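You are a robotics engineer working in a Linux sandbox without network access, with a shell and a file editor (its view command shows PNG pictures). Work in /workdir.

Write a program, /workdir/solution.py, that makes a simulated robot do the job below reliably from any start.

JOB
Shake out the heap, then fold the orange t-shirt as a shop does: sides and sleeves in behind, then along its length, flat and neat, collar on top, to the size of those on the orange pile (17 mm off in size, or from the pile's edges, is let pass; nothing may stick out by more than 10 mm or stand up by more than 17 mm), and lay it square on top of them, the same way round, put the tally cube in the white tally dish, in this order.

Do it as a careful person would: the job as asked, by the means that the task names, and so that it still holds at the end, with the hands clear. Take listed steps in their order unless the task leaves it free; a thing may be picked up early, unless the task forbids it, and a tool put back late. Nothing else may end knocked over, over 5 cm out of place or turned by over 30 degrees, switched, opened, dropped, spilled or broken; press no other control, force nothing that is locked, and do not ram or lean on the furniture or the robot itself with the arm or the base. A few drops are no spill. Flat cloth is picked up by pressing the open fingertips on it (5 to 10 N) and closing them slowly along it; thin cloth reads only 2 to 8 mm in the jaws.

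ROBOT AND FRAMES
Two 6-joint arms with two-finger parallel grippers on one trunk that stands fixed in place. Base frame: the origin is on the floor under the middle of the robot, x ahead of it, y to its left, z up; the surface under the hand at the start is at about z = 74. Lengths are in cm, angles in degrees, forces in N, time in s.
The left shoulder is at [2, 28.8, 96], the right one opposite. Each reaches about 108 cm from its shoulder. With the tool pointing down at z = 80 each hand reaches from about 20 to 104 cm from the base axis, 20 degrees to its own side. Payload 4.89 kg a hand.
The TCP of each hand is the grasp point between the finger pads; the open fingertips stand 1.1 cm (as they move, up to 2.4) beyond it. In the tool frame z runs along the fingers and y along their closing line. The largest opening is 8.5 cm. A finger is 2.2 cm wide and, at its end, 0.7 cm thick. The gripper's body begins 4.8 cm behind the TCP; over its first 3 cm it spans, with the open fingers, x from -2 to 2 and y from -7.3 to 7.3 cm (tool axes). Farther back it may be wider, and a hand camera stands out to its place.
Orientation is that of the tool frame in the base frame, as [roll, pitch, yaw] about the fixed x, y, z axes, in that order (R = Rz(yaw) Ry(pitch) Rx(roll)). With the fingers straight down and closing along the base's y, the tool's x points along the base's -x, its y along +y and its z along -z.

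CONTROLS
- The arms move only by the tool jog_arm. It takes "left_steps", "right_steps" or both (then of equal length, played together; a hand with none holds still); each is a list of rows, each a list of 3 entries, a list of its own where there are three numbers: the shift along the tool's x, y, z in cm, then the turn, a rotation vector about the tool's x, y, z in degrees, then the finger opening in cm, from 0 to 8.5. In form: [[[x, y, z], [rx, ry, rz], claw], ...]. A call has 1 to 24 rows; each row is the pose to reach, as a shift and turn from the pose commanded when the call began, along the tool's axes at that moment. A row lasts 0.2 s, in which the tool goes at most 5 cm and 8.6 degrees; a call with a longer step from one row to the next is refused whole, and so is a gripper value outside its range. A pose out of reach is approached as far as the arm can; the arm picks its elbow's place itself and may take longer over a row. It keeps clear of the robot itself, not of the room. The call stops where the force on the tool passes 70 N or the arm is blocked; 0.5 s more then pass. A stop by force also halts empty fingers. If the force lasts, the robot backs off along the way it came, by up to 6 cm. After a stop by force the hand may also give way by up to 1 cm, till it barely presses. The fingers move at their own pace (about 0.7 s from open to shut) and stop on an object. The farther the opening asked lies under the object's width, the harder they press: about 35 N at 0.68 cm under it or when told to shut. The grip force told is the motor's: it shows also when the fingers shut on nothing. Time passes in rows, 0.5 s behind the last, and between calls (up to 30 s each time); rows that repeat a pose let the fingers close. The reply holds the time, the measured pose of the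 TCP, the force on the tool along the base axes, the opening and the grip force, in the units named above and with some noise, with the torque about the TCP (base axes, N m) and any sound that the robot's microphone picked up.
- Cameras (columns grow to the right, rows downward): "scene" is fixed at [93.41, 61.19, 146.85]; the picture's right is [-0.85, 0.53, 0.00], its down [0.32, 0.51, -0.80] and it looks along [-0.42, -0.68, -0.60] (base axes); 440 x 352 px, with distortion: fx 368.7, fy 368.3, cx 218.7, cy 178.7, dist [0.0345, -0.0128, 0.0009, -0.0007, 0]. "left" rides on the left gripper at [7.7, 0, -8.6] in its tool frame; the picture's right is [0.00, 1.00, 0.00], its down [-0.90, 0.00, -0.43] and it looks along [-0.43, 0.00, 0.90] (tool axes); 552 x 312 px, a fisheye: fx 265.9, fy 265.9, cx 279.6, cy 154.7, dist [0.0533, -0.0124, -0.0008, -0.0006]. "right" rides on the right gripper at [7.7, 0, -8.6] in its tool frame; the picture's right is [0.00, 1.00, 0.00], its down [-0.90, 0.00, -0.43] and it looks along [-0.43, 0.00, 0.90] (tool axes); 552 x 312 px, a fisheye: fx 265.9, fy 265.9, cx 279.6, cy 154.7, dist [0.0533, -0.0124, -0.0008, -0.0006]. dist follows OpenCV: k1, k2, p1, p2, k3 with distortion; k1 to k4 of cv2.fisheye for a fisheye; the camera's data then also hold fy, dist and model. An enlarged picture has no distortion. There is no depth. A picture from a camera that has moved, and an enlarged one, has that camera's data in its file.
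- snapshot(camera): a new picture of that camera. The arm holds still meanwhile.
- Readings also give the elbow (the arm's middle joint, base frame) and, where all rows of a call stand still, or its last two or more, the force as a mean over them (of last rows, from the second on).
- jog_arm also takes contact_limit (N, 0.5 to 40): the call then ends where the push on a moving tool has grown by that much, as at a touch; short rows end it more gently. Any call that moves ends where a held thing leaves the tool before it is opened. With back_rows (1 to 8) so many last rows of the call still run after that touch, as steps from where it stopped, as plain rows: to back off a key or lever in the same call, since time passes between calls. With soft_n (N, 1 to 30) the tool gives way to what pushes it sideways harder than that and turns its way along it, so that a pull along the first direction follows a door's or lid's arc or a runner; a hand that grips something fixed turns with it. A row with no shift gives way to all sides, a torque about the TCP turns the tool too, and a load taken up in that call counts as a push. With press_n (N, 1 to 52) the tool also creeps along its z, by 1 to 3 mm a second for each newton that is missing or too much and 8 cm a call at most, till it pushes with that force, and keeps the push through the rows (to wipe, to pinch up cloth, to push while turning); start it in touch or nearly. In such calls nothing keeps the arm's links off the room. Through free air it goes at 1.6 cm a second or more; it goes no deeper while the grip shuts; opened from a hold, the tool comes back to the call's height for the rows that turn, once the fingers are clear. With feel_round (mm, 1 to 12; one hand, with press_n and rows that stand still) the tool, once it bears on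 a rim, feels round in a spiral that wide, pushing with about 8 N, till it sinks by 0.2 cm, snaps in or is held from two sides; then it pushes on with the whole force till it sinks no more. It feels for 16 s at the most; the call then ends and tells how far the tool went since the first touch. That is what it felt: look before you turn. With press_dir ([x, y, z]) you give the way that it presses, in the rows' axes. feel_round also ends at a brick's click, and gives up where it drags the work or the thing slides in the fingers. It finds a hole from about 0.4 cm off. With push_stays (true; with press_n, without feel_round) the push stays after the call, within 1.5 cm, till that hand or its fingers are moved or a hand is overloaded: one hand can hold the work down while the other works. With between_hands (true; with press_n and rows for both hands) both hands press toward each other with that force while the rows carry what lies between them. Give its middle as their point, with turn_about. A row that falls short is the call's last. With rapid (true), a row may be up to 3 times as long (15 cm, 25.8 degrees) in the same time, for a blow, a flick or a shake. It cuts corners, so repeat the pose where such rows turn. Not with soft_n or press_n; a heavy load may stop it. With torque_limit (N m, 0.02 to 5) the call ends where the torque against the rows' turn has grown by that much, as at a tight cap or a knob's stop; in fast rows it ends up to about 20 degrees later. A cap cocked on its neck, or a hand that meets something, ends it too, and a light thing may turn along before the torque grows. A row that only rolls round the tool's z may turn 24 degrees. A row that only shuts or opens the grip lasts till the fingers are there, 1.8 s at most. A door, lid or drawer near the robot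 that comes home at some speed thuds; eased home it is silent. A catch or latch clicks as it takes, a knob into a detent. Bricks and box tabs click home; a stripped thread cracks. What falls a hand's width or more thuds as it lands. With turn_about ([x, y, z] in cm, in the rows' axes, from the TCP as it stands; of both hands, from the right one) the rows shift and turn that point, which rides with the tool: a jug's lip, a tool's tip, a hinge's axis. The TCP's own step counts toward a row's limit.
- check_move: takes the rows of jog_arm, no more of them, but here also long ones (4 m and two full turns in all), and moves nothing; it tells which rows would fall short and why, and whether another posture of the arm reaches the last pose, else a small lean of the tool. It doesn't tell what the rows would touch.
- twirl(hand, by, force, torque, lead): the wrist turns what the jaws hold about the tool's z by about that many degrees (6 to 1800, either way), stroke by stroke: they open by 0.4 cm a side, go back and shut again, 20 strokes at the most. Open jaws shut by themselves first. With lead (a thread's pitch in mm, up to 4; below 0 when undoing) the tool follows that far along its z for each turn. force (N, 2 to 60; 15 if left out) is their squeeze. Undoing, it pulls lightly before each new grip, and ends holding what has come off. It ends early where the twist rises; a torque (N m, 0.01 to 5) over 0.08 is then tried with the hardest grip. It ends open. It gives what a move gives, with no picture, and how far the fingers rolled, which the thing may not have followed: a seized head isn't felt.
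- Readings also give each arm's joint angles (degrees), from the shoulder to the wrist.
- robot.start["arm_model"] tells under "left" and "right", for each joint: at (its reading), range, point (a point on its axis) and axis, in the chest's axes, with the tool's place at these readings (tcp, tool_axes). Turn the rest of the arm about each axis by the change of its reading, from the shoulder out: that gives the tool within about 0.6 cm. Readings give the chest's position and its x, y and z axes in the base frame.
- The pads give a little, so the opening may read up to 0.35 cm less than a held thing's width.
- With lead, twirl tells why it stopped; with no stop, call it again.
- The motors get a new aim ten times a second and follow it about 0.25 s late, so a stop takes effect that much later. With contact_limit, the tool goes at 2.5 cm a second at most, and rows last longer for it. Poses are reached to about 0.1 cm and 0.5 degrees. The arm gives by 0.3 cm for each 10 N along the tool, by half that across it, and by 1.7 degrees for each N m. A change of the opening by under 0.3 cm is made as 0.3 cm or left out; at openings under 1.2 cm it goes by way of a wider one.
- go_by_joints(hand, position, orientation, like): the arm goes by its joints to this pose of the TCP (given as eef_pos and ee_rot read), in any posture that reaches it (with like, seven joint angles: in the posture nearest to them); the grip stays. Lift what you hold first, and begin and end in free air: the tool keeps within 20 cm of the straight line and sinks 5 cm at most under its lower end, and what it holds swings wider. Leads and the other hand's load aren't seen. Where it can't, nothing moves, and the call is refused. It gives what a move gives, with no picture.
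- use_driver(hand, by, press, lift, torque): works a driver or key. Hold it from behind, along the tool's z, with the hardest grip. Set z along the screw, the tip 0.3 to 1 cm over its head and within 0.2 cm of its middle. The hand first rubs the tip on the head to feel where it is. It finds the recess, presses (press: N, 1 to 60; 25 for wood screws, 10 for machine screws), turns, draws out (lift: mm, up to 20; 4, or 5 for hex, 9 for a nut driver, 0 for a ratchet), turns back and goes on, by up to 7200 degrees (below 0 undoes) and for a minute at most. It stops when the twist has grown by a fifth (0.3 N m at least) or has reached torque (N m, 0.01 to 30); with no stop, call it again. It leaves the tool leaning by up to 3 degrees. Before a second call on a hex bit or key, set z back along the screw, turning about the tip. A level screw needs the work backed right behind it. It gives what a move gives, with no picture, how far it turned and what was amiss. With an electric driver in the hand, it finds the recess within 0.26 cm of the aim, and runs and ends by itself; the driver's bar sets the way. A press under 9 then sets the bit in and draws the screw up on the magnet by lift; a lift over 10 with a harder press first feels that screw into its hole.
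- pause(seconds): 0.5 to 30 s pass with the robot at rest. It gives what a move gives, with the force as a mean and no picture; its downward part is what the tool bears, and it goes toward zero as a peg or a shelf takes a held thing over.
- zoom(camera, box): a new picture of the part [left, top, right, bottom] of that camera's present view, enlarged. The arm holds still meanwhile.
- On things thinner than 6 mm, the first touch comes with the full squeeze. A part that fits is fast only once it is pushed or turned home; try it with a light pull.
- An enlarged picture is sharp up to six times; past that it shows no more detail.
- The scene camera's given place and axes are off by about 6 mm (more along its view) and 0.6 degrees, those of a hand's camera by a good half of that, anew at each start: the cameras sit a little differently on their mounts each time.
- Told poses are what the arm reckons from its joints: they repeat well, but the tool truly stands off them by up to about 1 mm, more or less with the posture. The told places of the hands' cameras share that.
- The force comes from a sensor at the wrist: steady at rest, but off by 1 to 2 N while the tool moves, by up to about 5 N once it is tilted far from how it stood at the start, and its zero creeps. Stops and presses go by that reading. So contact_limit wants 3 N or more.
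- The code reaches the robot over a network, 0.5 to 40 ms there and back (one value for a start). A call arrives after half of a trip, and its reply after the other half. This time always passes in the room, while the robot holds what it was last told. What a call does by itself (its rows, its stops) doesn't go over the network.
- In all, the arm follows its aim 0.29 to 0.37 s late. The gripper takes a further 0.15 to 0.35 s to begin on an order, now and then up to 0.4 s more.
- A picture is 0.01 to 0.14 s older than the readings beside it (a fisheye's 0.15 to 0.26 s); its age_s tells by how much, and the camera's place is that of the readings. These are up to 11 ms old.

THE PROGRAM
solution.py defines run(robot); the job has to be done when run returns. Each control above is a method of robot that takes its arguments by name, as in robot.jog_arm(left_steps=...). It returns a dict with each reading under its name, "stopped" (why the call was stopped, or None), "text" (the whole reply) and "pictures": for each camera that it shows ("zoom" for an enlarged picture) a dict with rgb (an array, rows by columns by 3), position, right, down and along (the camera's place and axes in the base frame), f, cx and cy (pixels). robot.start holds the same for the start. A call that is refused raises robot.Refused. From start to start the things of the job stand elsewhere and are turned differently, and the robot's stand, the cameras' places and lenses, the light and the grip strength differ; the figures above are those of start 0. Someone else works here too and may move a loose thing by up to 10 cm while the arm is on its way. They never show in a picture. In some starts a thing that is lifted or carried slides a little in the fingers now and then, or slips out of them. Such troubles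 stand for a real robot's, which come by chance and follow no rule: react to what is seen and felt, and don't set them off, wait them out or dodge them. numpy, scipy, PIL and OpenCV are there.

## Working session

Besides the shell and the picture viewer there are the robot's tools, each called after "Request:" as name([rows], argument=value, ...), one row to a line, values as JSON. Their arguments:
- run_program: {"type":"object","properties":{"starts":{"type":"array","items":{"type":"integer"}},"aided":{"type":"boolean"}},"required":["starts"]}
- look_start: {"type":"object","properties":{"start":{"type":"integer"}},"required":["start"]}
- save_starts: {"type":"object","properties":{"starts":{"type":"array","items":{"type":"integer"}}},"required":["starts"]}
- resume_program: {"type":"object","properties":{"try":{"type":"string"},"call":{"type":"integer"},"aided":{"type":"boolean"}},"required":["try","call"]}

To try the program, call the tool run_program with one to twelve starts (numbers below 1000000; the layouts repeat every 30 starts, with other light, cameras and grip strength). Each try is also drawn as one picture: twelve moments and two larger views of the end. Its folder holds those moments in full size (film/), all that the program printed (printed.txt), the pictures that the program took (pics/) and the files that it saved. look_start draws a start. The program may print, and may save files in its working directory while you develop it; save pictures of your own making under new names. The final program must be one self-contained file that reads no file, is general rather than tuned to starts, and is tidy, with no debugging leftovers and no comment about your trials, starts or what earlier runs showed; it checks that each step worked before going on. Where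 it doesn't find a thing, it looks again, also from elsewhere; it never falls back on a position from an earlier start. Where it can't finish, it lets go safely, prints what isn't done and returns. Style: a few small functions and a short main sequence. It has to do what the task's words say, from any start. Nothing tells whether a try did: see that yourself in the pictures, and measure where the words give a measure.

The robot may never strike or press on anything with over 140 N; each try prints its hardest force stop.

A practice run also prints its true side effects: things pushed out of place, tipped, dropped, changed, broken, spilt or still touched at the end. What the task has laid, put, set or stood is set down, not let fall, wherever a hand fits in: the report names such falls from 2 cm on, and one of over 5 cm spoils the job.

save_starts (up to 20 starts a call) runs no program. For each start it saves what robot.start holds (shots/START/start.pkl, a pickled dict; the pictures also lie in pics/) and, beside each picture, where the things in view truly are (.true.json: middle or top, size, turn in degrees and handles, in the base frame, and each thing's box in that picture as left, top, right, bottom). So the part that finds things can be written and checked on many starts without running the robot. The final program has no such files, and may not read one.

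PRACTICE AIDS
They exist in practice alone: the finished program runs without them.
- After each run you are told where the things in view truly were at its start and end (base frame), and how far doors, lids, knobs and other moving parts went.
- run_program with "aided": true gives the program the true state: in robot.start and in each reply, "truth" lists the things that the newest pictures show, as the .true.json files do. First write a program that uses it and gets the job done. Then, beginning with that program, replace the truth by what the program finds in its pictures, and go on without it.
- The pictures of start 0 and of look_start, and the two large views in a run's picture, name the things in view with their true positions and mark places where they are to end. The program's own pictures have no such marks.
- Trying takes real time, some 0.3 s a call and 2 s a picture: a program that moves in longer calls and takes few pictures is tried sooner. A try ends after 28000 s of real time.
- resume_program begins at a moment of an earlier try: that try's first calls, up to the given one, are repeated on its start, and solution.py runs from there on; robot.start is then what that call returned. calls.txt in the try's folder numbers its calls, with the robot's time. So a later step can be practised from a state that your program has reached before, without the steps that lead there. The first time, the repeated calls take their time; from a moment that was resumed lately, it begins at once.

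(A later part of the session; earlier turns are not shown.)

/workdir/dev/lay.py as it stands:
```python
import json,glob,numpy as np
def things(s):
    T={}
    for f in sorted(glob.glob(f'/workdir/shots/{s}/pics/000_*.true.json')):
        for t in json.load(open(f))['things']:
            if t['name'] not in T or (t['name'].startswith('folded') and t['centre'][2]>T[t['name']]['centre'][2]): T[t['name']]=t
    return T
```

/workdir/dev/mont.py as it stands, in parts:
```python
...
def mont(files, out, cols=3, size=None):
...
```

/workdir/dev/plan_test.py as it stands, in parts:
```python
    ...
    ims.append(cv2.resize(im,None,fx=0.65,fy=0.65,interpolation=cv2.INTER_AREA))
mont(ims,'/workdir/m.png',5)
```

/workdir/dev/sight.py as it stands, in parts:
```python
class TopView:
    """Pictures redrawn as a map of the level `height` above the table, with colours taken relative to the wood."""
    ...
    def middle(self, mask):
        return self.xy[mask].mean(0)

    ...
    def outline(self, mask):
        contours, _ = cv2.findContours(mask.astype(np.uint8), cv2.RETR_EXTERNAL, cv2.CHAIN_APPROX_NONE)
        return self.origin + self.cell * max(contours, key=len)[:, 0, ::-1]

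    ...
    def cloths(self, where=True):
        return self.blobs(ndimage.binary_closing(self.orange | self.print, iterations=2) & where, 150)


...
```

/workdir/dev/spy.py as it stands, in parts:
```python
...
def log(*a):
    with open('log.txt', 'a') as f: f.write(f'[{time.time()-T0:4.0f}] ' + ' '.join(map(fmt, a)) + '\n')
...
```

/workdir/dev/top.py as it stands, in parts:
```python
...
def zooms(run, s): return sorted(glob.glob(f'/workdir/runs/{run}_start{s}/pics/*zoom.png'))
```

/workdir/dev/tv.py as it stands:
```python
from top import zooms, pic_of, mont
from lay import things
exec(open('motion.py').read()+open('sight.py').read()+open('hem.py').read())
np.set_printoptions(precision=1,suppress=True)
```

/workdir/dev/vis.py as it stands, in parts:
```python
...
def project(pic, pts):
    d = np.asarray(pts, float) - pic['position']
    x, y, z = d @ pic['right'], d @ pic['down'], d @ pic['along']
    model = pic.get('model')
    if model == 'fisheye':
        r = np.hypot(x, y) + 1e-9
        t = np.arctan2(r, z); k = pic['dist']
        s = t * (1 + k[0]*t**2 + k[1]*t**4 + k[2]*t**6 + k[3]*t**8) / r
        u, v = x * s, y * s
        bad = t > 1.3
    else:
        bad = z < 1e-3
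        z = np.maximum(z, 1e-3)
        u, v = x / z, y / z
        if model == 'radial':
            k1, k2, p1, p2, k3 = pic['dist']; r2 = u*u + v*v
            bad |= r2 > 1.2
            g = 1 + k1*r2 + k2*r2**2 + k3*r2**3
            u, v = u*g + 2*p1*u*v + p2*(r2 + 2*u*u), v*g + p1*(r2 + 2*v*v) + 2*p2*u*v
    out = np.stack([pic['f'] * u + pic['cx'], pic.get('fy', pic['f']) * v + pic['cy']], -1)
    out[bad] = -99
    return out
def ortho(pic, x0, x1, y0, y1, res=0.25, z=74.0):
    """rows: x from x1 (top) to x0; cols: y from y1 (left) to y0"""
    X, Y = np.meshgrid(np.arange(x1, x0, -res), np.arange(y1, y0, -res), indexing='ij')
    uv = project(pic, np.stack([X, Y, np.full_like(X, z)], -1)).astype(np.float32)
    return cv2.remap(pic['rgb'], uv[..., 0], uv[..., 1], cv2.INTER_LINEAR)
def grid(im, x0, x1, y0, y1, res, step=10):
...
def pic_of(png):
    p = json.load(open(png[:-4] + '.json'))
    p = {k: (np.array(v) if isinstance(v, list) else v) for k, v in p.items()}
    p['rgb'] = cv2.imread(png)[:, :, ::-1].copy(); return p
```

Request:
run_program(starts=[0,1,2,5,6,8,12,16,17,19,25,29], aided=true)

```text
start 0: the program ran to its end; ended at 238 s after 121 calls; force stops 0; side effects: none; picture: runs/014_start0/film.png
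truly, at the start (base frame, cm): orange t-shirt middle [58.0, -6.3, 77.2], its own corners (two of the hem, then the upper outer ends) [[65.9, -5.5, 74.1], [58.7, -6.7, 74.1], [52.6, 3.3, 74.1], [63.9, -13.7, 74.1]], the middle of its top edge [49.6, -4.5, 74.5], 21% lying open; tally cube middle [59.5, 24.7, 75.2], turned 75.0 degrees; white tally dish top [77.8, -71.4, 74.3], turned -6.0 degrees; folded orange t-shirt middle [64.3, -48.4, 77.1], turned -110.0 degrees; folded orange t-shirt middle [65.3, -48.1, 75.0], turned -112.0 degrees
truly, at the end (base frame, cm): orange t-shirt middle [62.1, -46.9, 79.2], its own corners (two of the hem, then the upper outer ends) [[71.9, -38.4, 76.7], [66.6, -54.8, 78.4], [67.5, -55.0, 78.5], [67.0, -43.2, 78.8]], the middle of its top edge [74.6, -50.5, 78.3], 32% lying open; tally cube middle [77.3, -71.3, 75.9], turned -22.0 degrees; white tally dish top [77.8, -71.4, 74.3], turned -6.0 degrees; white tally dish middle [77.8, -71.4, 75.7], turned -6.0 degrees; folded orange t-shirt middle [64.3, -48.4, 77.1], turned -110.0 degrees; folded orange t-shirt middle [65.3, -48.1, 75.0], turned -112.0 degrees

start 1: the program ran to its end; ended at 131 s after 52 calls; force stops 0; side effects: none; picture: runs/014_start1/film.png
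truly, at the start (base frame, cm): orange t-shirt middle [85.4, 5.0, 77.2], its own corners (two of the hem, then the upper outer ends) [[93.1, 3.0, 74.1], [86.0, 4.5, 74.1], [83.8, 16.0, 74.1], [88.3, -4.0, 74.1]], the middle of its top edge [78.2, 9.7, 74.5], 21% lying open; tally cube middle [70.9, 38.3, 75.2], turned 91.0 degrees; white tally dish top [96.4, -49.2, 74.3], turned 29.0 degrees; folded orange t-shirt middle [71.3, -33.9, 77.1], turned -107.0 degrees; folded orange t-shirt middle [72.3, -33.7, 75.0], turned -109.0 degrees
truly, at the end (base frame, cm): orange t-shirt middle [69.6, 1.1, 75.0], its own corners (two of the hem, then the upper outer ends) [[58.8, -13.3, 74.1], [57.7, 14.9, 75.5], [74.6, 16.4, 74.1], [72.6, -14.9, 74.1]], the middle of its top edge [84.0, -0.5, 74.2], 61% lying open; tally cube middle [70.9, 38.3, 75.2], turned 91.0 degrees; white tally dish top [96.4, -49.2, 74.3], turned 29.0 degrees; folded orange t-shirt middle [71.3, -33.9, 77.1], turned -107.0 degrees; folded orange t-shirt middle [72.3, -33.7, 75.0], turned -109.0 degrees
Not finished: the shirt does not lie flat

start 2: the program ran to its end; ended at 130 s after 52 calls; force stops 0; side effects: none; picture: runs/014_start2/film.png
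truly, at the start (base frame, cm): orange t-shirt middle [71.8, 3.8, 77.2], its own corners (two of the hem, then the upper outer ends) [[79.7, 2.8, 74.1], [72.4, 3.3, 74.1], [68.8, 14.5, 74.1], [75.8, -4.7, 74.1]], the middle of its top edge [64.0, 7.6, 74.5], 20% lying open; tally cube middle [69.7, 40.2, 75.2], turned 109.0 degrees; white tally dish top [97.2, -49.0, 74.3], turned -6.0 degrees; folded orange t-shirt middle [73.2, -40.1, 77.1], turned -101.0 degrees
truly, at the end (base frame, cm): orange t-shirt middle [72.1, -0.1, 74.8], its own corners (two of the hem, then the upper outer ends) [[57.2, -14.4, 75.5], [57.6, 16.2, 74.1], [80.9, 14.5, 74.1], [75.2, -15.0, 74.1]], the middle of its top edge [89.1, -2.1, 74.2], 73% lying open; tally cube middle [69.7, 40.2, 75.2], turned 109.0 degrees; white tally dish top [97.2, -49.0, 74.3], turned -6.0 degrees; folded orange t-shirt middle [73.2, -40.1, 77.1], turned -101.0 degrees; folded orange t-shirt middle [74.2, -40.3, 75.0], turned -103.0 degrees
Not finished: the shirt does not lie flat

start 5: the program ran to its end; ended at 216 s after 109 calls; force stops 0; side effects: none; picture: runs/014_start5/film.png
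truly, at the start (base frame, cm): orange t-shirt middle [47.2, 6.9, 77.2], its own corners (two of the hem, then the upper outer ends) [[54.8, 9.0, 74.1], [47.9, 6.7, 74.1], [40.3, 15.6, 74.1], [54.1, 0.5, 74.1]], the middle of its top edge [38.6, 7.4, 74.5], 21% lying open; tally cube middle [44.9, 40.8, 75.2], turned 119.0 degrees; white tally dish top [71.8, -47.6, 74.3], turned -18.0 degrees; folded orange t-shirt middle [45.5, -32.0, 77.1], turned -79.0 degrees; folded orange t-shirt middle [46.6, -30.8, 75.0], turned -82.0 degrees; white tally dish middle [71.8, -47.6, 75.7], turned -18.0 degrees
truly, at the end (base frame, cm): orange t-shirt middle [46.9, -31.5, 79.8], its own corners (two of the hem, then the upper outer ends) [[53.7, -24.3, 78.8], [54.3, -36.7, 79.1], [50.5, -35.6, 80.6], [48.9, -26.7, 80.2]], the middle of its top edge [57.5, -30.0, 75.8], 27% lying open; tally cube middle [71.5, -47.5, 75.9], turned -5.0 degrees; white tally dish top [71.8, -47.6, 74.3], turned -18.0 degrees; white tally dish middle [71.8, -47.6, 75.7], turned -18.0 degrees; folded orange t-shirt middle [45.5, -32.0, 77.1], turned -79.0 degrees; folded orange t-shirt middle [46.6, -30.8, 75.0], turned -82.0 degrees

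start 6: the program ran to its end; ended at 127 s after 57 calls; force stops 0; side effects: none; picture: runs/014_start6/film.png
truly, at the start (base frame, cm): orange t-shirt middle [44.2, 8.8, 77.2], its own corners (two of the hem, then the upper outer ends) [[52.1, 9.0, 74.1], [44.8, 8.4, 74.1], [39.6, 18.8, 74.1], [49.4, 0.9, 74.1]], the middle of its top edge [35.9, 11.3, 74.5], 20% lying open; tally cube middle [34.6, 43.8, 75.2], turned 89.0 degrees; white tally dish top [59.1, -50.0, 74.3], turned -1.0 degrees; folded orange t-shirt middle [41.3, -29.3, 77.1], turned -70.0 degrees; folded orange t-shirt middle [42.2, -28.3, 75.0], turned -73.0 degrees
truly, at the end (base frame, cm): orange t-shirt middle [59.1, 6.0, 74.6], its own corners (two of the hem, then the upper outer ends) [[41.5, -7.5, 74.6], [38.9, 23.2, 74.6], [71.9, 28.1, 74.7], [67.1, -12.5, 74.1]], the middle of its top edge [78.6, 4.2, 74.2], 89% lying open; tally cube middle [34.6, 43.8, 75.2], turned 89.0 degrees; white tally dish top [59.1, -50.0, 74.3], turned -1.0 degrees; folded orange t-shirt middle [42.2, -28.3, 75.0], turned -73.0 degrees; folded orange t-shirt middle [41.3, -29.3, 77.1], turned -70.0 degrees
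Not finished: the shirt does not lie flat

start 8: the program ran to its end; ended at 16 s after 8 calls; force stops 0; side effects: child tee pile is still touched; child tee is still touched; picture: runs/014_start8/film.png
truly, at the start (base frame, cm): orange t-shirt middle [67.3, 43.8, 77.2], its own corners (two of the hem, then the upper outer ends) [[75.1, 45.5, 74.1], [68.1, 43.6, 74.1], [61.0, 52.9, 74.1], [73.9, 37.1, 74.1]], the middle of its top edge [58.7, 44.8, 74.5], 21% lying open; tally cube middle [53.9, 70.8, 75.2], turned 94.0 degrees; white tally dish top [80.0, -14.7, 74.3], turned -29.0 degrees; folded orange t-shirt middle [56.6, 1.0, 77.1], turned -97.0 degrees; folded orange t-shirt middle [57.6, 0.6, 75.0], turned -99.0 degrees; white tally dish middle [80.0, -14.7, 75.7], turned -29.0 degrees
truly, at the end (base frame, cm): orange t-shirt middle [67.4, 43.7, 76.9], its own corners (two of the hem, then the upper outer ends) [[75.1, 45.5, 74.1], [68.1, 43.6, 74.1], [61.0, 52.9, 74.1], [73.9, 37.1, 74.1]], the middle of its top edge [58.7, 44.8, 74.5], 20% lying open; tally cube middle [53.9, 70.8, 75.2], turned 94.0 degrees; white tally dish top [80.0, -14.7, 74.3], turned -29.0 degrees; folded orange t-shirt middle [57.6, 0.6, 75.0], turned -99.0 degrees; folded orange t-shirt middle [56.6, 0.9, 76.9], turned -97.0 degrees
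Not finished: the hands did not get to the cloth

start 12: the program ran to its end; ended at 225 s after 114 calls; force stops 0; side effects: none; picture: runs/014_start12/film.png
truly, at the start (base frame, cm): orange t-shirt middle [61.1, 6.7, 77.2], its own corners (two of the hem, then the upper outer ends) [[68.9, 5.2, 74.1], [61.6, 6.1, 74.1], [58.7, 17.4, 74.1], [64.6, -2.1, 74.1]], the middle of its top edge [53.5, 10.9, 74.5], 21% lying open; tally cube middle [60.4, 38.4, 75.2], turned 113.0 degrees; white tally dish top [88.5, -58.4, 74.3], turned 16.0 degrees; folded orange t-shirt middle [62.8, -41.7, 77.1], turned -98.0 degrees; folded orange t-shirt middle [63.8, -42.0, 75.0], turned -101.0 degrees
truly, at the end (base frame, cm): orange t-shirt middle [60.7, -41.7, 79.6], its own corners (two of the hem, then the upper outer ends) [[70.3, -38.1, 78.7], [65.4, -46.5, 79.0], [64.3, -50.1, 78.3], [64.7, -37.7, 79.1]], the middle of its top edge [73.0, -43.7, 78.3], 30% lying open; tally cube middle [88.2, -58.7, 75.9], turned -131.0 degrees; white tally dish top [88.5, -58.4, 74.3], turned 16.0 degrees; white tally dish middle [88.5, -58.4, 75.7], turned 16.0 degrees; folded orange t-shirt middle [62.8, -41.7, 77.1], turned -98.0 degrees; folded orange t-shirt middle [63.8, -42.0, 75.0], turned -101.0 degrees

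start 16: the program ran to its end; ended at 119 s after 52 calls; force stops 0; side effects: none; picture: runs/014_start16/film.png
truly, at the start (base frame, cm): orange t-shirt middle [66.3, 13.0, 77.2], its own corners (two of the hem, then the upper outer ends) [[74.1, 14.1, 74.1], [67.0, 12.7, 74.1], [60.6, 22.5, 74.1], [72.3, 5.8, 74.1]], the middle of its top edge [57.8, 14.7, 74.5], 20% lying open; tally cube middle [70.3, 40.0, 75.2], turned 108.0 degrees; white tally dish top [90.1, -51.1, 74.3], turned -10.0 degrees; folded orange t-shirt middle [72.1, -30.6, 77.1], turned -84.0 degrees; folded orange t-shirt middle [73.2, -29.7, 75.0], turned -86.0 degrees
truly, at the end (base frame, cm): orange t-shirt middle [68.3, 6.8, 74.8], its own corners (two of the hem, then the upper outer ends) [[54.8, -9.9, 74.8], [54.1, 20.4, 75.5], [74.8, 20.9, 74.5], [72.4, -6.1, 74.1]], the middle of its top edge [85.8, 6.5, 74.2], 72% lying open; tally cube middle [70.3, 40.0, 75.2], turned 108.0 degrees; white tally dish top [90.1, -51.1, 74.3], turned -10.0 degrees; folded orange t-shirt middle [72.1, -30.6, 77.1], turned -84.0 degrees; folded orange t-shirt middle [73.2, -29.7, 75.0], turned -86.0 degrees
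Not finished: the shirt does not lie flat

start 17: the program ran to its end; ended at 212 s after 103 calls; force stops 0; side effects: none; picture: runs/014_start17/film.png
truly, at the start (base frame, cm): orange t-shirt middle [54.7, 37.4, 77.2], its own corners (two of the hem, then the upper outer ends) [[61.7, 41.2, 74.1], [55.5, 37.4, 74.1], [46.1, 44.4, 74.1], [62.9, 32.7, 74.1]], the middle of its top edge [46.2, 36.0, 74.5], 20% lying open; tally cube middle [44.6, 62.0, 75.2], turned 68.0 degrees; white tally dish top [72.2, -32.9, 74.3], turned -17.0 degrees; folded orange t-shirt middle [58.0, -11.0, 77.1], turned -110.0 degrees; folded orange t-shirt middle [58.9, -10.7, 75.0], turned -113.0 degrees
truly, at the end (base frame, cm): orange t-shirt middle [55.4, -10.2, 79.8], its own corners (two of the hem, then the upper outer ends) [[64.3, -9.5, 78.3], [59.8, -16.4, 78.5], [56.8, -18.3, 80.3], [61.3, -7.6, 79.6]], the middle of its top edge [67.0, -14.8, 78.3], 28% lying open; tally cube middle [72.0, -32.8, 75.9], turned -82.0 degrees; white tally dish top [72.2, -32.9, 74.3], turned -17.0 degrees; white tally dish middle [72.2, -32.9, 75.7], turned -17.0 degrees; folded orange t-shirt middle [58.0, -11.0, 77.1], turned -110.0 degrees; folded orange t-shirt middle [58.9, -10.7, 75.0], turned -113.0 degrees

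start 19: the program ran to its end; ended at 188 s after 92 calls; force stops 0; side effects: none; picture: runs/014_start19/film.png
truly, at the start (base frame, cm): orange t-shirt middle [64.1, -17.5, 77.2], its own corners (two of the hem, then the upper outer ends) [[71.9, -19.0, 74.1], [64.6, -18.0, 74.1], [61.8, -6.7, 74.1], [67.5, -26.3, 74.1]], the middle of its top edge [56.5, -13.2, 74.5], 21% lying open; tally cube middle [51.0, 18.7, 75.2], turned 92.0 degrees; white tally dish top [72.5, -79.5, 74.3], turned -9.0 degrees; folded orange t-shirt middle [55.6, -57.1, 77.1], turned -83.0 degrees; folded orange t-shirt middle [56.8, -56.1, 75.0], turned -85.0 degrees; white tally dish middle [72.5, -79.5, 75.7], turned -9.0 degrees
truly, at the end (base frame, cm): orange t-shirt middle [56.8, -56.5, 79.4], its own corners (two of the hem, then the upper outer ends) [[62.0, -50.2, 78.8], [64.3, -59.2, 78.5], [64.7, -61.2, 79.0], [57.7, -51.3, 79.3]], the middle of its top edge [67.8, -54.9, 74.9], 29% lying open; tally cube middle [72.7, -80.0, 75.9], turned -29.0 degrees; white tally dish top [72.5, -79.5, 74.3], turned -9.0 degrees; white tally dish middle [72.5, -79.5, 75.7], turned -9.0 degrees; folded orange t-shirt middle [55.6, -57.1, 77.1], turned -83.0 degrees; folded orange t-shirt middle [56.8, -56.1, 75.0], turned -85.0 degrees

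start 25: the program ran to its end; ended at 195 s after 94 calls; force stops 0; side effects: none; picture: runs/014_start25/film.png
truly, at the start (base frame, cm): orange t-shirt middle [67.5, 32.9, 77.2], its own corners (two of the hem, then the upper outer ends) [[75.4, 33.1, 74.1], [68.1, 32.5, 74.1], [62.9, 43.0, 74.1], [72.6, 25.0, 74.1]], the middle of its top edge [59.2, 35.5, 74.5], 20% lying open; tally cube middle [56.8, 59.9, 75.2], turned 67.0 degrees; white tally dish top [81.2, -23.3, 74.3], turned -6.0 degrees; folded orange t-shirt middle [52.8, -13.5, 77.1], turned -88.0 degrees; folded orange t-shirt middle [53.8, -13.1, 75.0], turned -91.0 degrees
truly, at the end (base frame, cm): orange t-shirt middle [50.5, -12.9, 79.5], its own corners (two of the hem, then the upper outer ends) [[56.9, -3.3, 74.3], [54.1, -18.1, 79.8], [50.5, -19.6, 81.1], [60.0, -7.0, 78.4]], the middle of its top edge [63.0, -16.9, 78.3], 34% lying open; tally cube middle [80.9, -23.3, 75.9], turned 14.0 degrees; white tally dish top [81.2, -23.3, 74.3], turned -6.0 degrees; white tally dish middle [81.2, -23.3, 75.7], turned -6.0 degrees; folded orange t-shirt middle [52.8, -13.5, 77.1], turned -88.0 degrees; folded orange t-shirt middle [53.8, -13.1, 75.0], turned -91.0 degrees

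start 29: the program ran to its end; ended at 198 s after 93 calls; force stops 0; side effects: none; picture: runs/014_start29/film.png
truly, at the start (base frame, cm): orange t-shirt middle [58.8, 20.2, 77.2], its own corners (two of the hem, then the upper outer ends) [[66.2, 17.3, 74.1], [59.3, 19.6, 74.1], [58.5, 31.2, 74.1], [60.6, 10.9, 74.1]], the middle of its top edge [52.2, 25.7, 74.5], 20% lying open; tally cube middle [48.8, 52.4, 75.2], turned 76.0 degrees; white tally dish top [66.9, -44.2, 74.3], turned 18.0 degrees; folded orange t-shirt middle [51.1, -19.3, 77.1], turned -69.0 degrees; folded orange t-shirt middle [52.0, -18.4, 75.0], turned -72.0 degrees
truly, at the end (base frame, cm): orange t-shirt middle [48.3, -20.1, 79.7], its own corners (two of the hem, then the upper outer ends) [[53.9, -13.6, 78.7], [54.3, -22.9, 79.0], [53.1, -23.7, 80.4], [51.6, -14.6, 80.0]], the middle of its top edge [60.2, -15.9, 78.3], 29% lying open; tally cube middle [67.6, -44.2, 75.9], turned -2.0 degrees; white tally dish top [66.9, -44.2, 74.3], turned 18.0 degrees; white tally dish middle [66.9, -44.2, 75.7], turned 18.0 degrees; folded orange t-shirt middle [51.1, -19.3, 77.1], turned -69.0 degrees; folded orange t-shirt middle [52.0, -18.4, 75.0], turned -72.0 degrees
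```

```bash
cd /workdir/dev; cat > sh2.py <<'E'
exec(open('tv.py').read())
from vis import ortho,grid
import re,sys
def zlist(run,s):
    L=open(f'/workdir/runs/{run}_start{s}/log.txt').read().split('\n'); zs=zooms(run,s); out=[]
    for l in L:
        m=re.search(r'#\d+ (\S*) ZOOM (\d+)',l)
        if m: out.append((m.group(1),zs[int(m.group(2))]))
    return out
def tile(f,half,z,size=300,label=''):
    p=pic_of(f); c=p['position'][:2].copy()
    v=TopView([p],c,34,z-74,0.4); ms=v.cloths()
    if ms: m=min(ms,key=lambda m:np.linalg.norm(v.middle(m)-c)); o=v.outline(m); c=(o.max(0)+o.min(0))/2
    B=(c[0]-half,c[0]+half,c[1]-half,c[1]+half); r=2*half/size
    o=ortho(p,*B,res=r,z=z); o=np.clip(o.astype(np.float32)*min(1.8,200/np.percentile(o[...,0],90)),0,255).astype(np.uint8)
    o=grid(o,*B,r,5)[:size,:size,::-1].copy(); cv2.putText(o,label,(30,14),0,0.5,(255,255,255),1); return o
def sheet(run,starts,pat,half=26,z=74.4,size=280,cols=6,pick=slice(None)):
    ims=[]
    for s in starts:
        for k,(w,f) in enumerate([x for x in zlist(run,s) if re.search(pat,x[0])][pick]): ims.append(tile(f,half,z,size,f'{s} {k}'))
    mont(ims,'/workdir/m.png',cols)
E
python3 - <<'E'
exec(open('sh2.py').read())
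sheet('014',[0,1,2,5,6,12,16,17,19,25,29],'spread',size=230,cols=7)
E
grep -h "STOP\|NOTE" ../runs/014_*/log.txt | grep -v move_cube | cut -c1-420 | head -30
```

```text
[ 641] #23 fold/spread/fling_flat/carry t 51.3 l [43.0, 37.8, 8.9, -89.9, 25.1, 0.1] F[0.2, 0.2, 0.1] w0.29 r [41.2, 10.4, 5.9, 90.1, 25.2, -0.0] F[-0.5, 0.4, 1.1] w0.25  NOTE left hand OOR: row 9 (row 9: the arm would meet the robot's body; short by 3.4 cm and 0.0 degrees)
[ 669] #25 fold/spread/fling_flat/let_go t 53.6 l [42.7, 37.8, 9.2, -89.9, 25.2, 0.1] F[0.7, 0.1, 0.2] w3.0 r [39.2, 10.1, 6.9, 90.1, 25.3, 0.0] F[-0.6, -0.1, 1.2] w2.96  NOTE left hand OOR: row 1 (row 1: the arm would meet the robot's body; short by 1.9 cm and 0.0 degrees)
[ 893] #32 fold/spread/fling_flat/carry t 71.1 l [42.9, 37.4, 8.7, -90.2, 25.0, -0.1] F[0.6, 0.0, 0.7] w0.15 r [41.3, 10.8, 6.0, 90.1, 24.9, 0.2] F[-0.8, 0.0, 1.1] w0.21  NOTE left hand OOR: row 9 (row 9: the arm would meet the robot's body; short by 3.2 cm and 0.0 degrees)
[ 922] #34 fold/spread/fling_flat/let_go t 74.2 l [42.7, 37.4, 9.0, -90.2, 25.0, -0.1] F[0.4, 0.6, 0.2] w3.04 r [39.2, 10.4, 6.9, 90.1, 25.0, 0.2] F[-0.5, 0.2, 0.7] w3.0  NOTE left hand OOR: row 1 (row 1: the arm would meet the robot's body; short by 1.9 cm and 0.0 degrees)
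[ 666] #25 fold/spread/fling_flat/let_go t 55.7 l [38.0, 6.2, 4.4, -90.0, 25.1, -0.1] F[0.8, -0.5, -0.2] w3.04 r [38.6, -24.3, 3.7, 89.9, 25.1, 0.0] F[-0.5, -1.4, 0.9] w2.99  NOTE right hand OOR: row 2 (row 2: the arm would meet the robot's body; short by 1.0 cm and 0.0 degrees)
[1756] #67 stack/carry t 146.2 l [48.0, -50.5, 8.7, -76.0, 31.0, -19.0] F[1.2, -0.6, 0.3] w0.53 r [50.8, -64.8, 8.0, 103.9, 19.9, 20.3] F[0.5, 0.0, 1.1] w0.53  NOTE left hand OOR: row 13 (row 13: the arm would meet the other arm; short by 1.5 cm and 1.0 degrees) NOTE right hand OOR: row 13 (row 13: the arm would meet the other arm; short by 0.5 cm and 1.0 degrees)
[1786] #69 stack/let_go t 148.3 l [48.0, -50.5, 8.7, -76.0, 31.1, -19.0] F[1.5, -0.2, 0.0] w2.99 r [50.8, -64.9, 8.2, 103.9, 19.9, 20.3] F[-0.1, -0.8, 0.5] w2.99 STOP stopped in row 1 (left hand): the arm was blocked (arm near the other arm); the commanded pose is now the measured one NOTE left hand OOR: row 1 (row 1: the arm would meet the other arm; short by 1.2 cm and 0.0 degrees) NOTE right hand OOR: row 1 (row 1
[1793] #70 square_up/look t 149.2 l [48.0, -50.6, 9.3, -76.0, 31.1, -19.0] F[1.1, -0.3, -0.3] w2.99 r [50.8, -64.9, 10.0, 103.9, 19.9, 20.2] F[0.0, -0.5, 0.0] w2.99  NOTE left hand OOR: row 1 (row 1: the arm would meet the other arm; short by 0.7 cm and 0.0 degrees)
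[ 768] #25 fold/spread/fling_flat/let_go t 60.3 l [42.4, 30.6, 3.1, -90.1, 25.1, -0.1] F[0.5, 0.2, -1.8] w3.02 r [41.6, 0.9, 4.3, 90.1, 25.2, 0.1] F[-0.5, -0.5, -0.3] w2.95  NOTE left hand OOR: row 2 (row 2: the arm would meet the robot's body; short by 1.7 cm and 0.0 degrees)
[1761] #70 stack/let_go t 150.6 l [40.1, -5.6, 6.6, -87.8, 30.5, -13.6] F[-0.7, 1.7, -1.3] w3.02 r [42.6, -21.6, 6.0, 91.8, 29.2, 15.8] F[-1.0, -0.3, 0.3] w2.99  NOTE right hand OOR: row 1 (row 1: the arm would meet the robot's body; short by 2.1 cm and 0.0 degrees)
[ 726] #23 fold/spread/fling_flat/carry t 55.8 l [40.1, 27.4, 2.2, -84.9, 25.1, 2.4] F[-0.3, -0.7, 0.2] w0.36 r [41.0, 0.0, 1.2, 95.1, 24.9, 2.0] F[0.4, 1.9, 0.3] w0.31  NOTE left hand OOR: row 11 (row 11: the arm would meet the robot's body; short by 1.8 cm and 0.0 degrees)
[ 757] #25 fold/spread/fling_flat/let_go t 58.3 l [40.1, 27.5, 2.4, -84.9, 24.9, 2.2] F[0.0, -0.6, 0.0] w2.97 r [39.1, -0.5, 2.1, 95.2, 25.0, 2.1] F[0.2, 2.0, 0.0] w3.0  NOTE left hand OOR: row 1 (row 1: the arm would meet the robot's body; short by 2.1 cm and 0.0 degrees)
[1891] #69 stack/let_go t 151.9 l [37.1, -16.5, 6.5, -69.3, 33.3, -3.7] F[0.0, -1.1, -0.5] w3.05 r [43.5, -29.4, 6.0, 110.3, 23.0, 24.7] F[0.7, 1.3, 0.4] w3.05  NOTE right hand OOR: row 1 (row 1: the arm would meet the robot's body; short by 1.6 cm and 0.0 degrees)
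[1845] #67 stack/carry t 144.5 l [37.7, -25.8, 7.7, -79.2, 27.5, -9.9] F[-0.1, -0.9, 1.2] w0.48 r [40.6, -39.5, 8.0, 101.0, 21.4, 19.3] F[0.0, -0.2, -1.5] w0.59  NOTE right hand OOR: row 13 (row 13: the arm would meet the robot's body; short by 0.4 cm and 0.0 degrees)
[1876] #69 stack/let_go t 146.8 l [35.6, -25.9, 8.6, -79.2, 27.5, -9.9] F[-1.0, -1.0, -0.6] w2.97 r [40.4, -39.6, 8.3, 101.0, 21.4, 19.3] F[-0.2, -0.8, -1.4] w3.0  NOTE right hand OOR: row 1 (row 1: the arm would meet the robot's body; short by 1.9 cm and 0.0 degrees)
[ 501] #12 shake_out/carry t 27.3 l [36.1, 28.9, 37.0, -90.1, -0.1, -0.1] F[0.0, -3.9, -0.2] w0.27 r [36.2, -12.9, 37.0, 90.0, 0.0, 0.3] F[-0.3, 4.0, 0.1] w0.4 STOP stopped in row 3 (right hand): the force on the tool changed by as much as was asked; the commanded pose now lies on the row's line, as far along as the tool got
[ 658] #16 shake_out/let_go t 36.3 l [75.9, 28.5, 2.4, -89.8, -20.2, -0.3] F[-0.2, -0.1, -0.2] w3.0 r [74.9, -12.7, 2.5, 89.5, -19.8, -0.2] F[-0.4, 0.3, -0.6] w2.96 STOP stopped in row 3 (left hand): the arm was blocked (hand on something outside); the commanded pose is now the measured one
[ 671] #17 fold/spread/see_shirt/look t 37.2 l [75.9, 28.5, 4.1, -89.8, -20.2, -0.3] F[0.0, -0.2, -0.8] w3.0 r [74.8, -12.8, 4.4, 89.5, -20.1, -0.3] F[-1.0, 1.1, -0.6] w3.97 STOP stopped in row 3 (left hand): the arm was blocked; the commanded pose is now the measured one
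[ 964] #30 fold/spread/fling_flat/let_go t 66.2 l [37.4, 23.4, 5.6, -90.2, 24.9, -0.3] F[0.2, 0.0, 0.4] w3.04 r [37.3, -8.8, 8.2, 89.9, 25.5, 0.3] F[0.4, -0.9, -0.4] w3.04  NOTE left hand OOR: row 3 (row 3: the arm would meet the robot's body; short by 3.1 cm and 0.0 degrees)
[1170] #39 fold/spread/fling_flat/let_go t 86.3 l [37.9, 23.8, 4.1, -89.9, 25.2, 0.1] F[0.1, 0.2, -0.2] w3.04 r [37.6, -7.9, 4.4, 90.3, 24.9, -0.2] F[0.9, -0.5, -0.2] w2.96  NOTE left hand OOR: row 2 (row 2: the arm would meet the robot's body; short by 0.5 cm and 0.0 degrees)
[1382] #48 fold/spread/fling_flat/let_go t 106.6 l [38.0, 23.9, 3.9, -89.9, 24.7, 0.2] F[0.5, 0.0, 0.1] w3.0 r [37.7, -8.1, 4.5, 89.9, 25.0, 0.0] F[0.8, -0.7, -0.7] w2.96  NOTE left hand OOR: row 2 (row 2: the arm would meet the robot's body; short by 0.6 cm and 0.0 degrees)
[1570] #57 fold/spread/fling_flat/let_go t 126.8 l [38.1, 23.9, 3.7, -90.2, 25.3, -0.2] F[0.4, 0.4, 0.1] w3.0 r [37.7, -8.2, 4.4, 89.7, 24.8, -0.3] F[0.5, -0.7, -0.8] w2.96  NOTE left hand OOR: row 2 (row 2: the arm would meet the robot's body; short by 0.9 cm and 0.0 degrees)
[  48] #8 shake_out/pinch t 15.7 l [62.4, 53.0, 3.2, -30.1, -0.4, -0.3] F[0.4, 0.3, -0.5] w3.52 r [75.3, 36.4, 4.1, 6.9, 61.8, 17.2] F[0.4, 0.1, 1.0] w3.49 STOP stopped in row 14 (right hand): the arm was blocked (forearm on something outside); the commanded pose is now the measured one
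```

View /workdir/m.png

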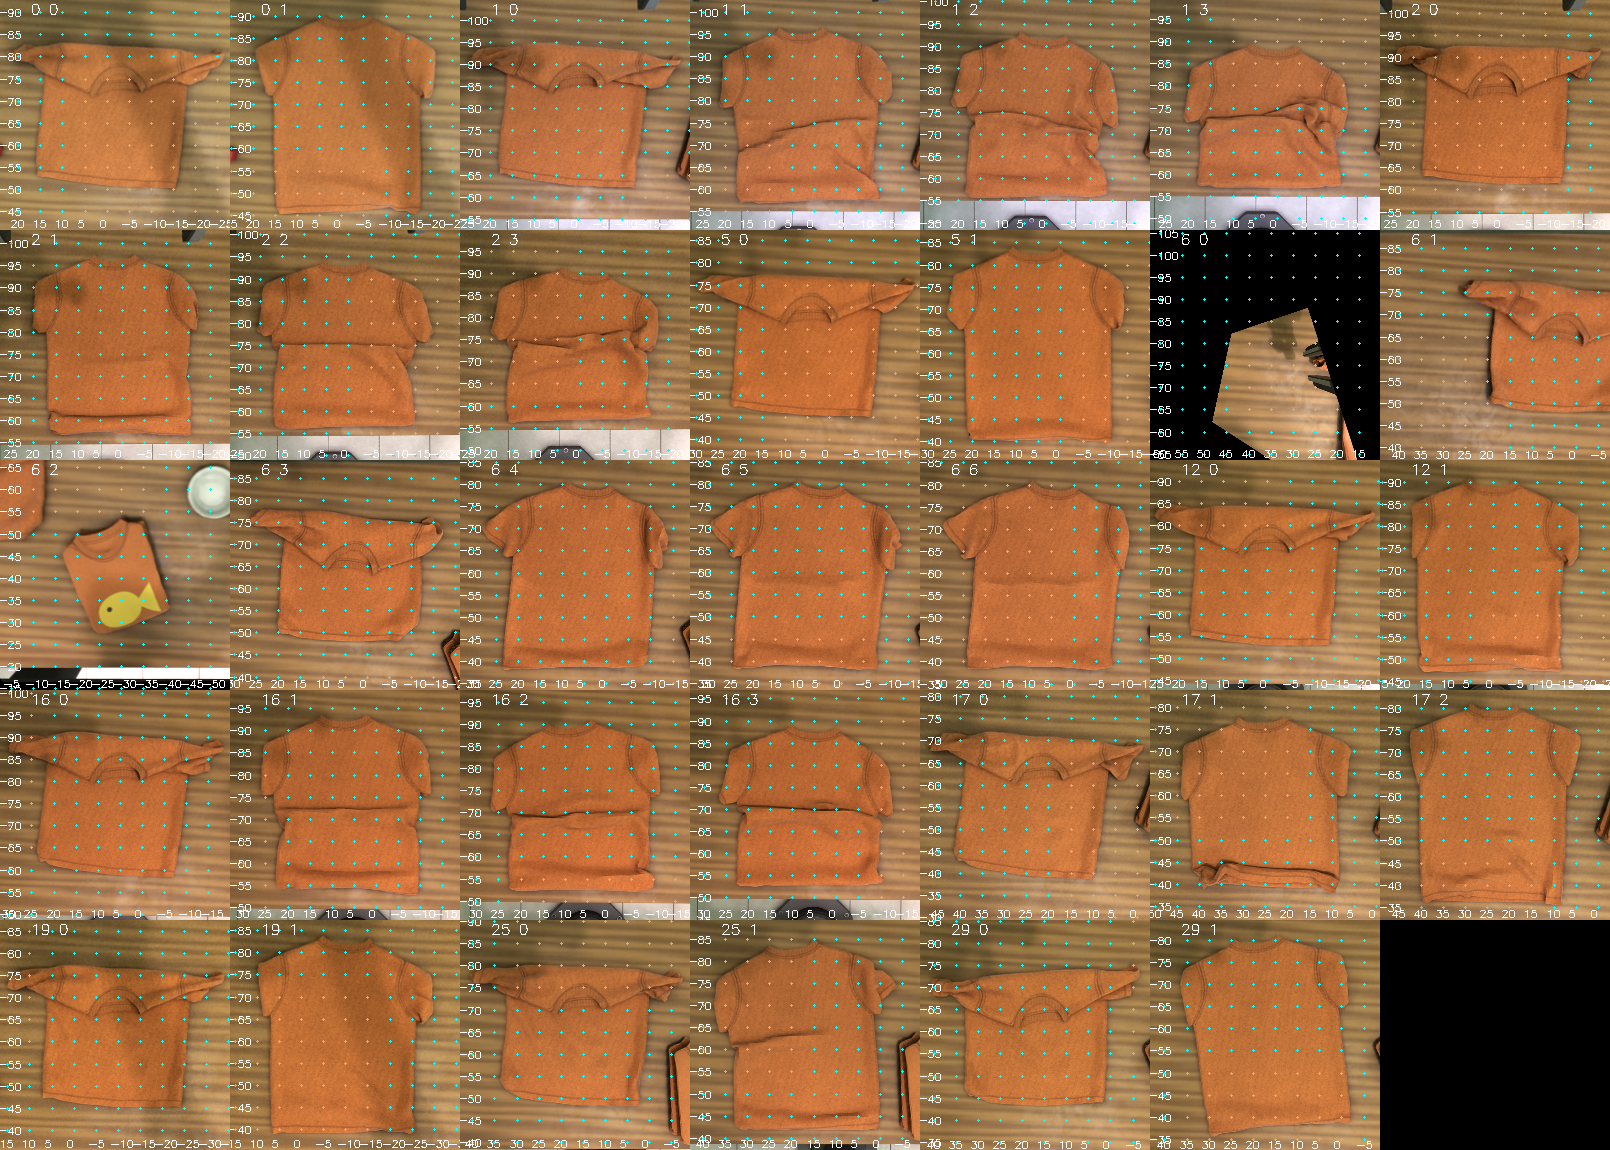

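```bash
cd /workdir/dev; python3 - <<'E'
exec(open('sh2.py').read())
ims=[]
for s in [0,5,12,17,19,25,29]:
    Z=zlist('014',s)
    a=[f for w,f in Z if w=='fold/see_shirt/look'][-1]; b=[f for w,f in Z if w.startswith('turn_round')]; c=[f for w,f in Z if w.startswith('square')]
    ims.append([tile(a,24,74.4,240,str(s)),tile(b[0],15,75.5,240),tile(b[-1],15,75.5,240),tile(c[0],15,80,240),tile(c[-1],15,80,240)])
mont([i for r in zip(*ims) for i in r],'/workdir/m.png',7)
E
cd ../runs; for s in 0 5 12 17 19 25 29; do echo $s; grep "= fit_b\|= stack" 014_start$s/log.txt | tail -5 | cut -c8-; grep "square_up/look ZOOM" 014_start$s/log.txt | cut -c8-200; done
```

```text
0
  = fit_body [45.48, -0.95] [1.0, 0.01] 44.41 19.07
  = fit_box [77.84, -0.66] [1.0, 0.02] 23.05 19.07
  = fit_box [63.26, -1.21] [1.0, 0.04] 23.27 19.2
  = fit_box [63.93, -48.24] [0.94, -0.33] 21.54 17.54
  = stack 18 0
#71 square_up/look ZOOM 11 [[[70.1,-37.1,75.0],[68.0,-52.4,78.5],[69.0,-52.2,78.5],[66.3,-41.0,78.8]],[75.6,-46.3,78.3],81.9,0.31] ([64.3, -48.4, 77.1] -110.0) ([65.3, -48.1, 75.0] -112.0)
#78 square_up/look ZOOM 12 [[[71.9,-38.4,76.7],[66.6,-54.8,78.4],[67.5,-55.0,78.5],[67.0,-43.2,78.8]],[74.6,-50.5,78.3],81.7,0.32] ([64.3, -48.4, 77.1] -110.0) ([65.3, -48.1, 75.0] -112.0)
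5
  = fit_body [39.41, 5.25] [1.0, 0.01] 44.32 18.01
  = fit_box [72.02, 5.18] [1.0, -0.01] 22.07 18.55
  = fit_box [59.29, 5.72] [0.93, -0.36] 21.85 17.75
  = fit_box [45.53, -31.43] [0.98, 0.19] 21.38 17.4
  = stack 0 0
#71 square_up/look ZOOM 11 [[[53.7,-24.3,78.8],[54.3,-36.7,79.1],[50.5,-35.6,80.6],[48.9,-26.7,80.2]],[57.5,-30.0,75.8],82.4,0.27] ([45.5, -32.0, 77.1] -79.0) ([46.6, -30.8, 75.0] -82.0)
12
  = fit_body [46.01, 0.92] [1.0, 0.01] 44.47 19.28
  = fit_box [78.86, 0.8] [1.0, 0.02] 22.25 18.72
  = fit_box [65.78, 2.62] [0.76, -0.65] 22.6 18.46
  = fit_box [62.64, -41.48] [0.99, -0.14] 21.58 17.63
  = stack 0 0
#71 square_up/look ZOOM 11 [[[70.3,-38.1,78.7],[65.4,-46.5,79.0],[64.3,-50.1,78.3],[64.7,-37.7,79.1]],[73.0,-43.7,78.3],81.8,0.3] ([62.8, -41.7, 77.1] -98.0) ([63.8, -42.0, 75.0] -101.0)
17
  = fit_body [36.07, 24.68] [1.0, -0.01] 44.57 18.23
  = fit_box [68.88, 23.85] [1.0, -0.03] 22.96 18.24
  = fit_box [51.16, 23.92] [0.99, -0.17] 22.8 17.49
  = fit_box [57.9, -10.84] [0.94, -0.34] 21.18 17.19
  = stack 0 0
#81 square_up/look ZOOM 12 [[[64.3,-9.5,78.3],[59.8,-16.4,78.5],[56.8,-18.3,80.3],[61.3,-7.6,79.6]],[67.0,-14.8,78.3],82.1,0.28] ([58.0, -11.0, 77.1] -110.0) ([58.9, -10.7, 75.0] -113.0)
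19
  = fit_body [38.95, -8.99] [1.0, -0.01] 44.46 18.61
  = fit_box [71.77, -9.48] [1.0, 0.01] 22.73 18.29
  = fit_box [58.1, -9.46] [0.99, 0.1] 22.44 18.32
  = fit_box [55.61, -57.18] [0.99, 0.14] 21.41 17.43
  = stack 6 0
#71 square_up/look ZOOM 11 [[[61.9,-50.3,78.9],[64.3,-59.1,78.5],[64.7,-61.1,79.0],[57.6,-51.3,80.0]],[67.8,-54.6,74.9],83.5,0.28] ([55.6, -57.1, 77.1] -83.0) ([56.8, -56.1, 75.0] -85.0)
#78 square_up/look ZOOM 12 [[[62.0,-50.2,78.8],[64.3,-59.2,78.5],[64.7,-61.2,79.0],[57.7,-51.3,79.3]],[67.8,-54.9,74.9],82.7,0.29] ([55.6, -57.1, 77.1] -83.0) ([56.8, -56.1, 75.0] -85.0)
25
  = fit_body [40.98, 16.68] [1.0, 0.04] 43.48 19.76
  = fit_box [72.48, 17.63] [1.0, 0.05] 23.23 19.84
  = fit_box [61.71, 17.52] [0.96, -0.29] 23.02 19.41
  = fit_box [52.54, -13.41] [1.0, 0.04] 21.4 17.41
  = stack 0 0
#72 square_up/look ZOOM 11 [[[56.9,-3.3,74.3],[54.1,-18.1,79.8],[50.5,-19.6,81.1],[60.0,-7.0,78.4]],[63.0,-16.9,78.3],82.2,0.34] ([52.8, -13.5, 77.1] -88.0) ([53.8, -13.1, 75.0] -91.0)
29
  = fit_body [37.1, 13.95] [0.99, 0.13] 43.84 18.08
  = fit_box [68.93, 17.87] [0.99, 0.15] 22.85 17.88
  = fit_box [53.91, 16.51] [0.94, -0.35] 22.81 17.52
  = fit_box [51.09, -19.09] [0.94, 0.35] 21.12 17.2
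  = stack 0 0
#71 square_up/look ZOOM 11 [[[53.9,-13.6,78.7],[54.3,-22.9,79.0],[53.1,-23.7,80.4],[51.6,-14.6,80.0]],[60.2,-15.9,78.3],81.9,0.29] ([51.1, -19.3, 77.1] -69.0) ([52.0, -18.4, 75.0] -72.0)
```

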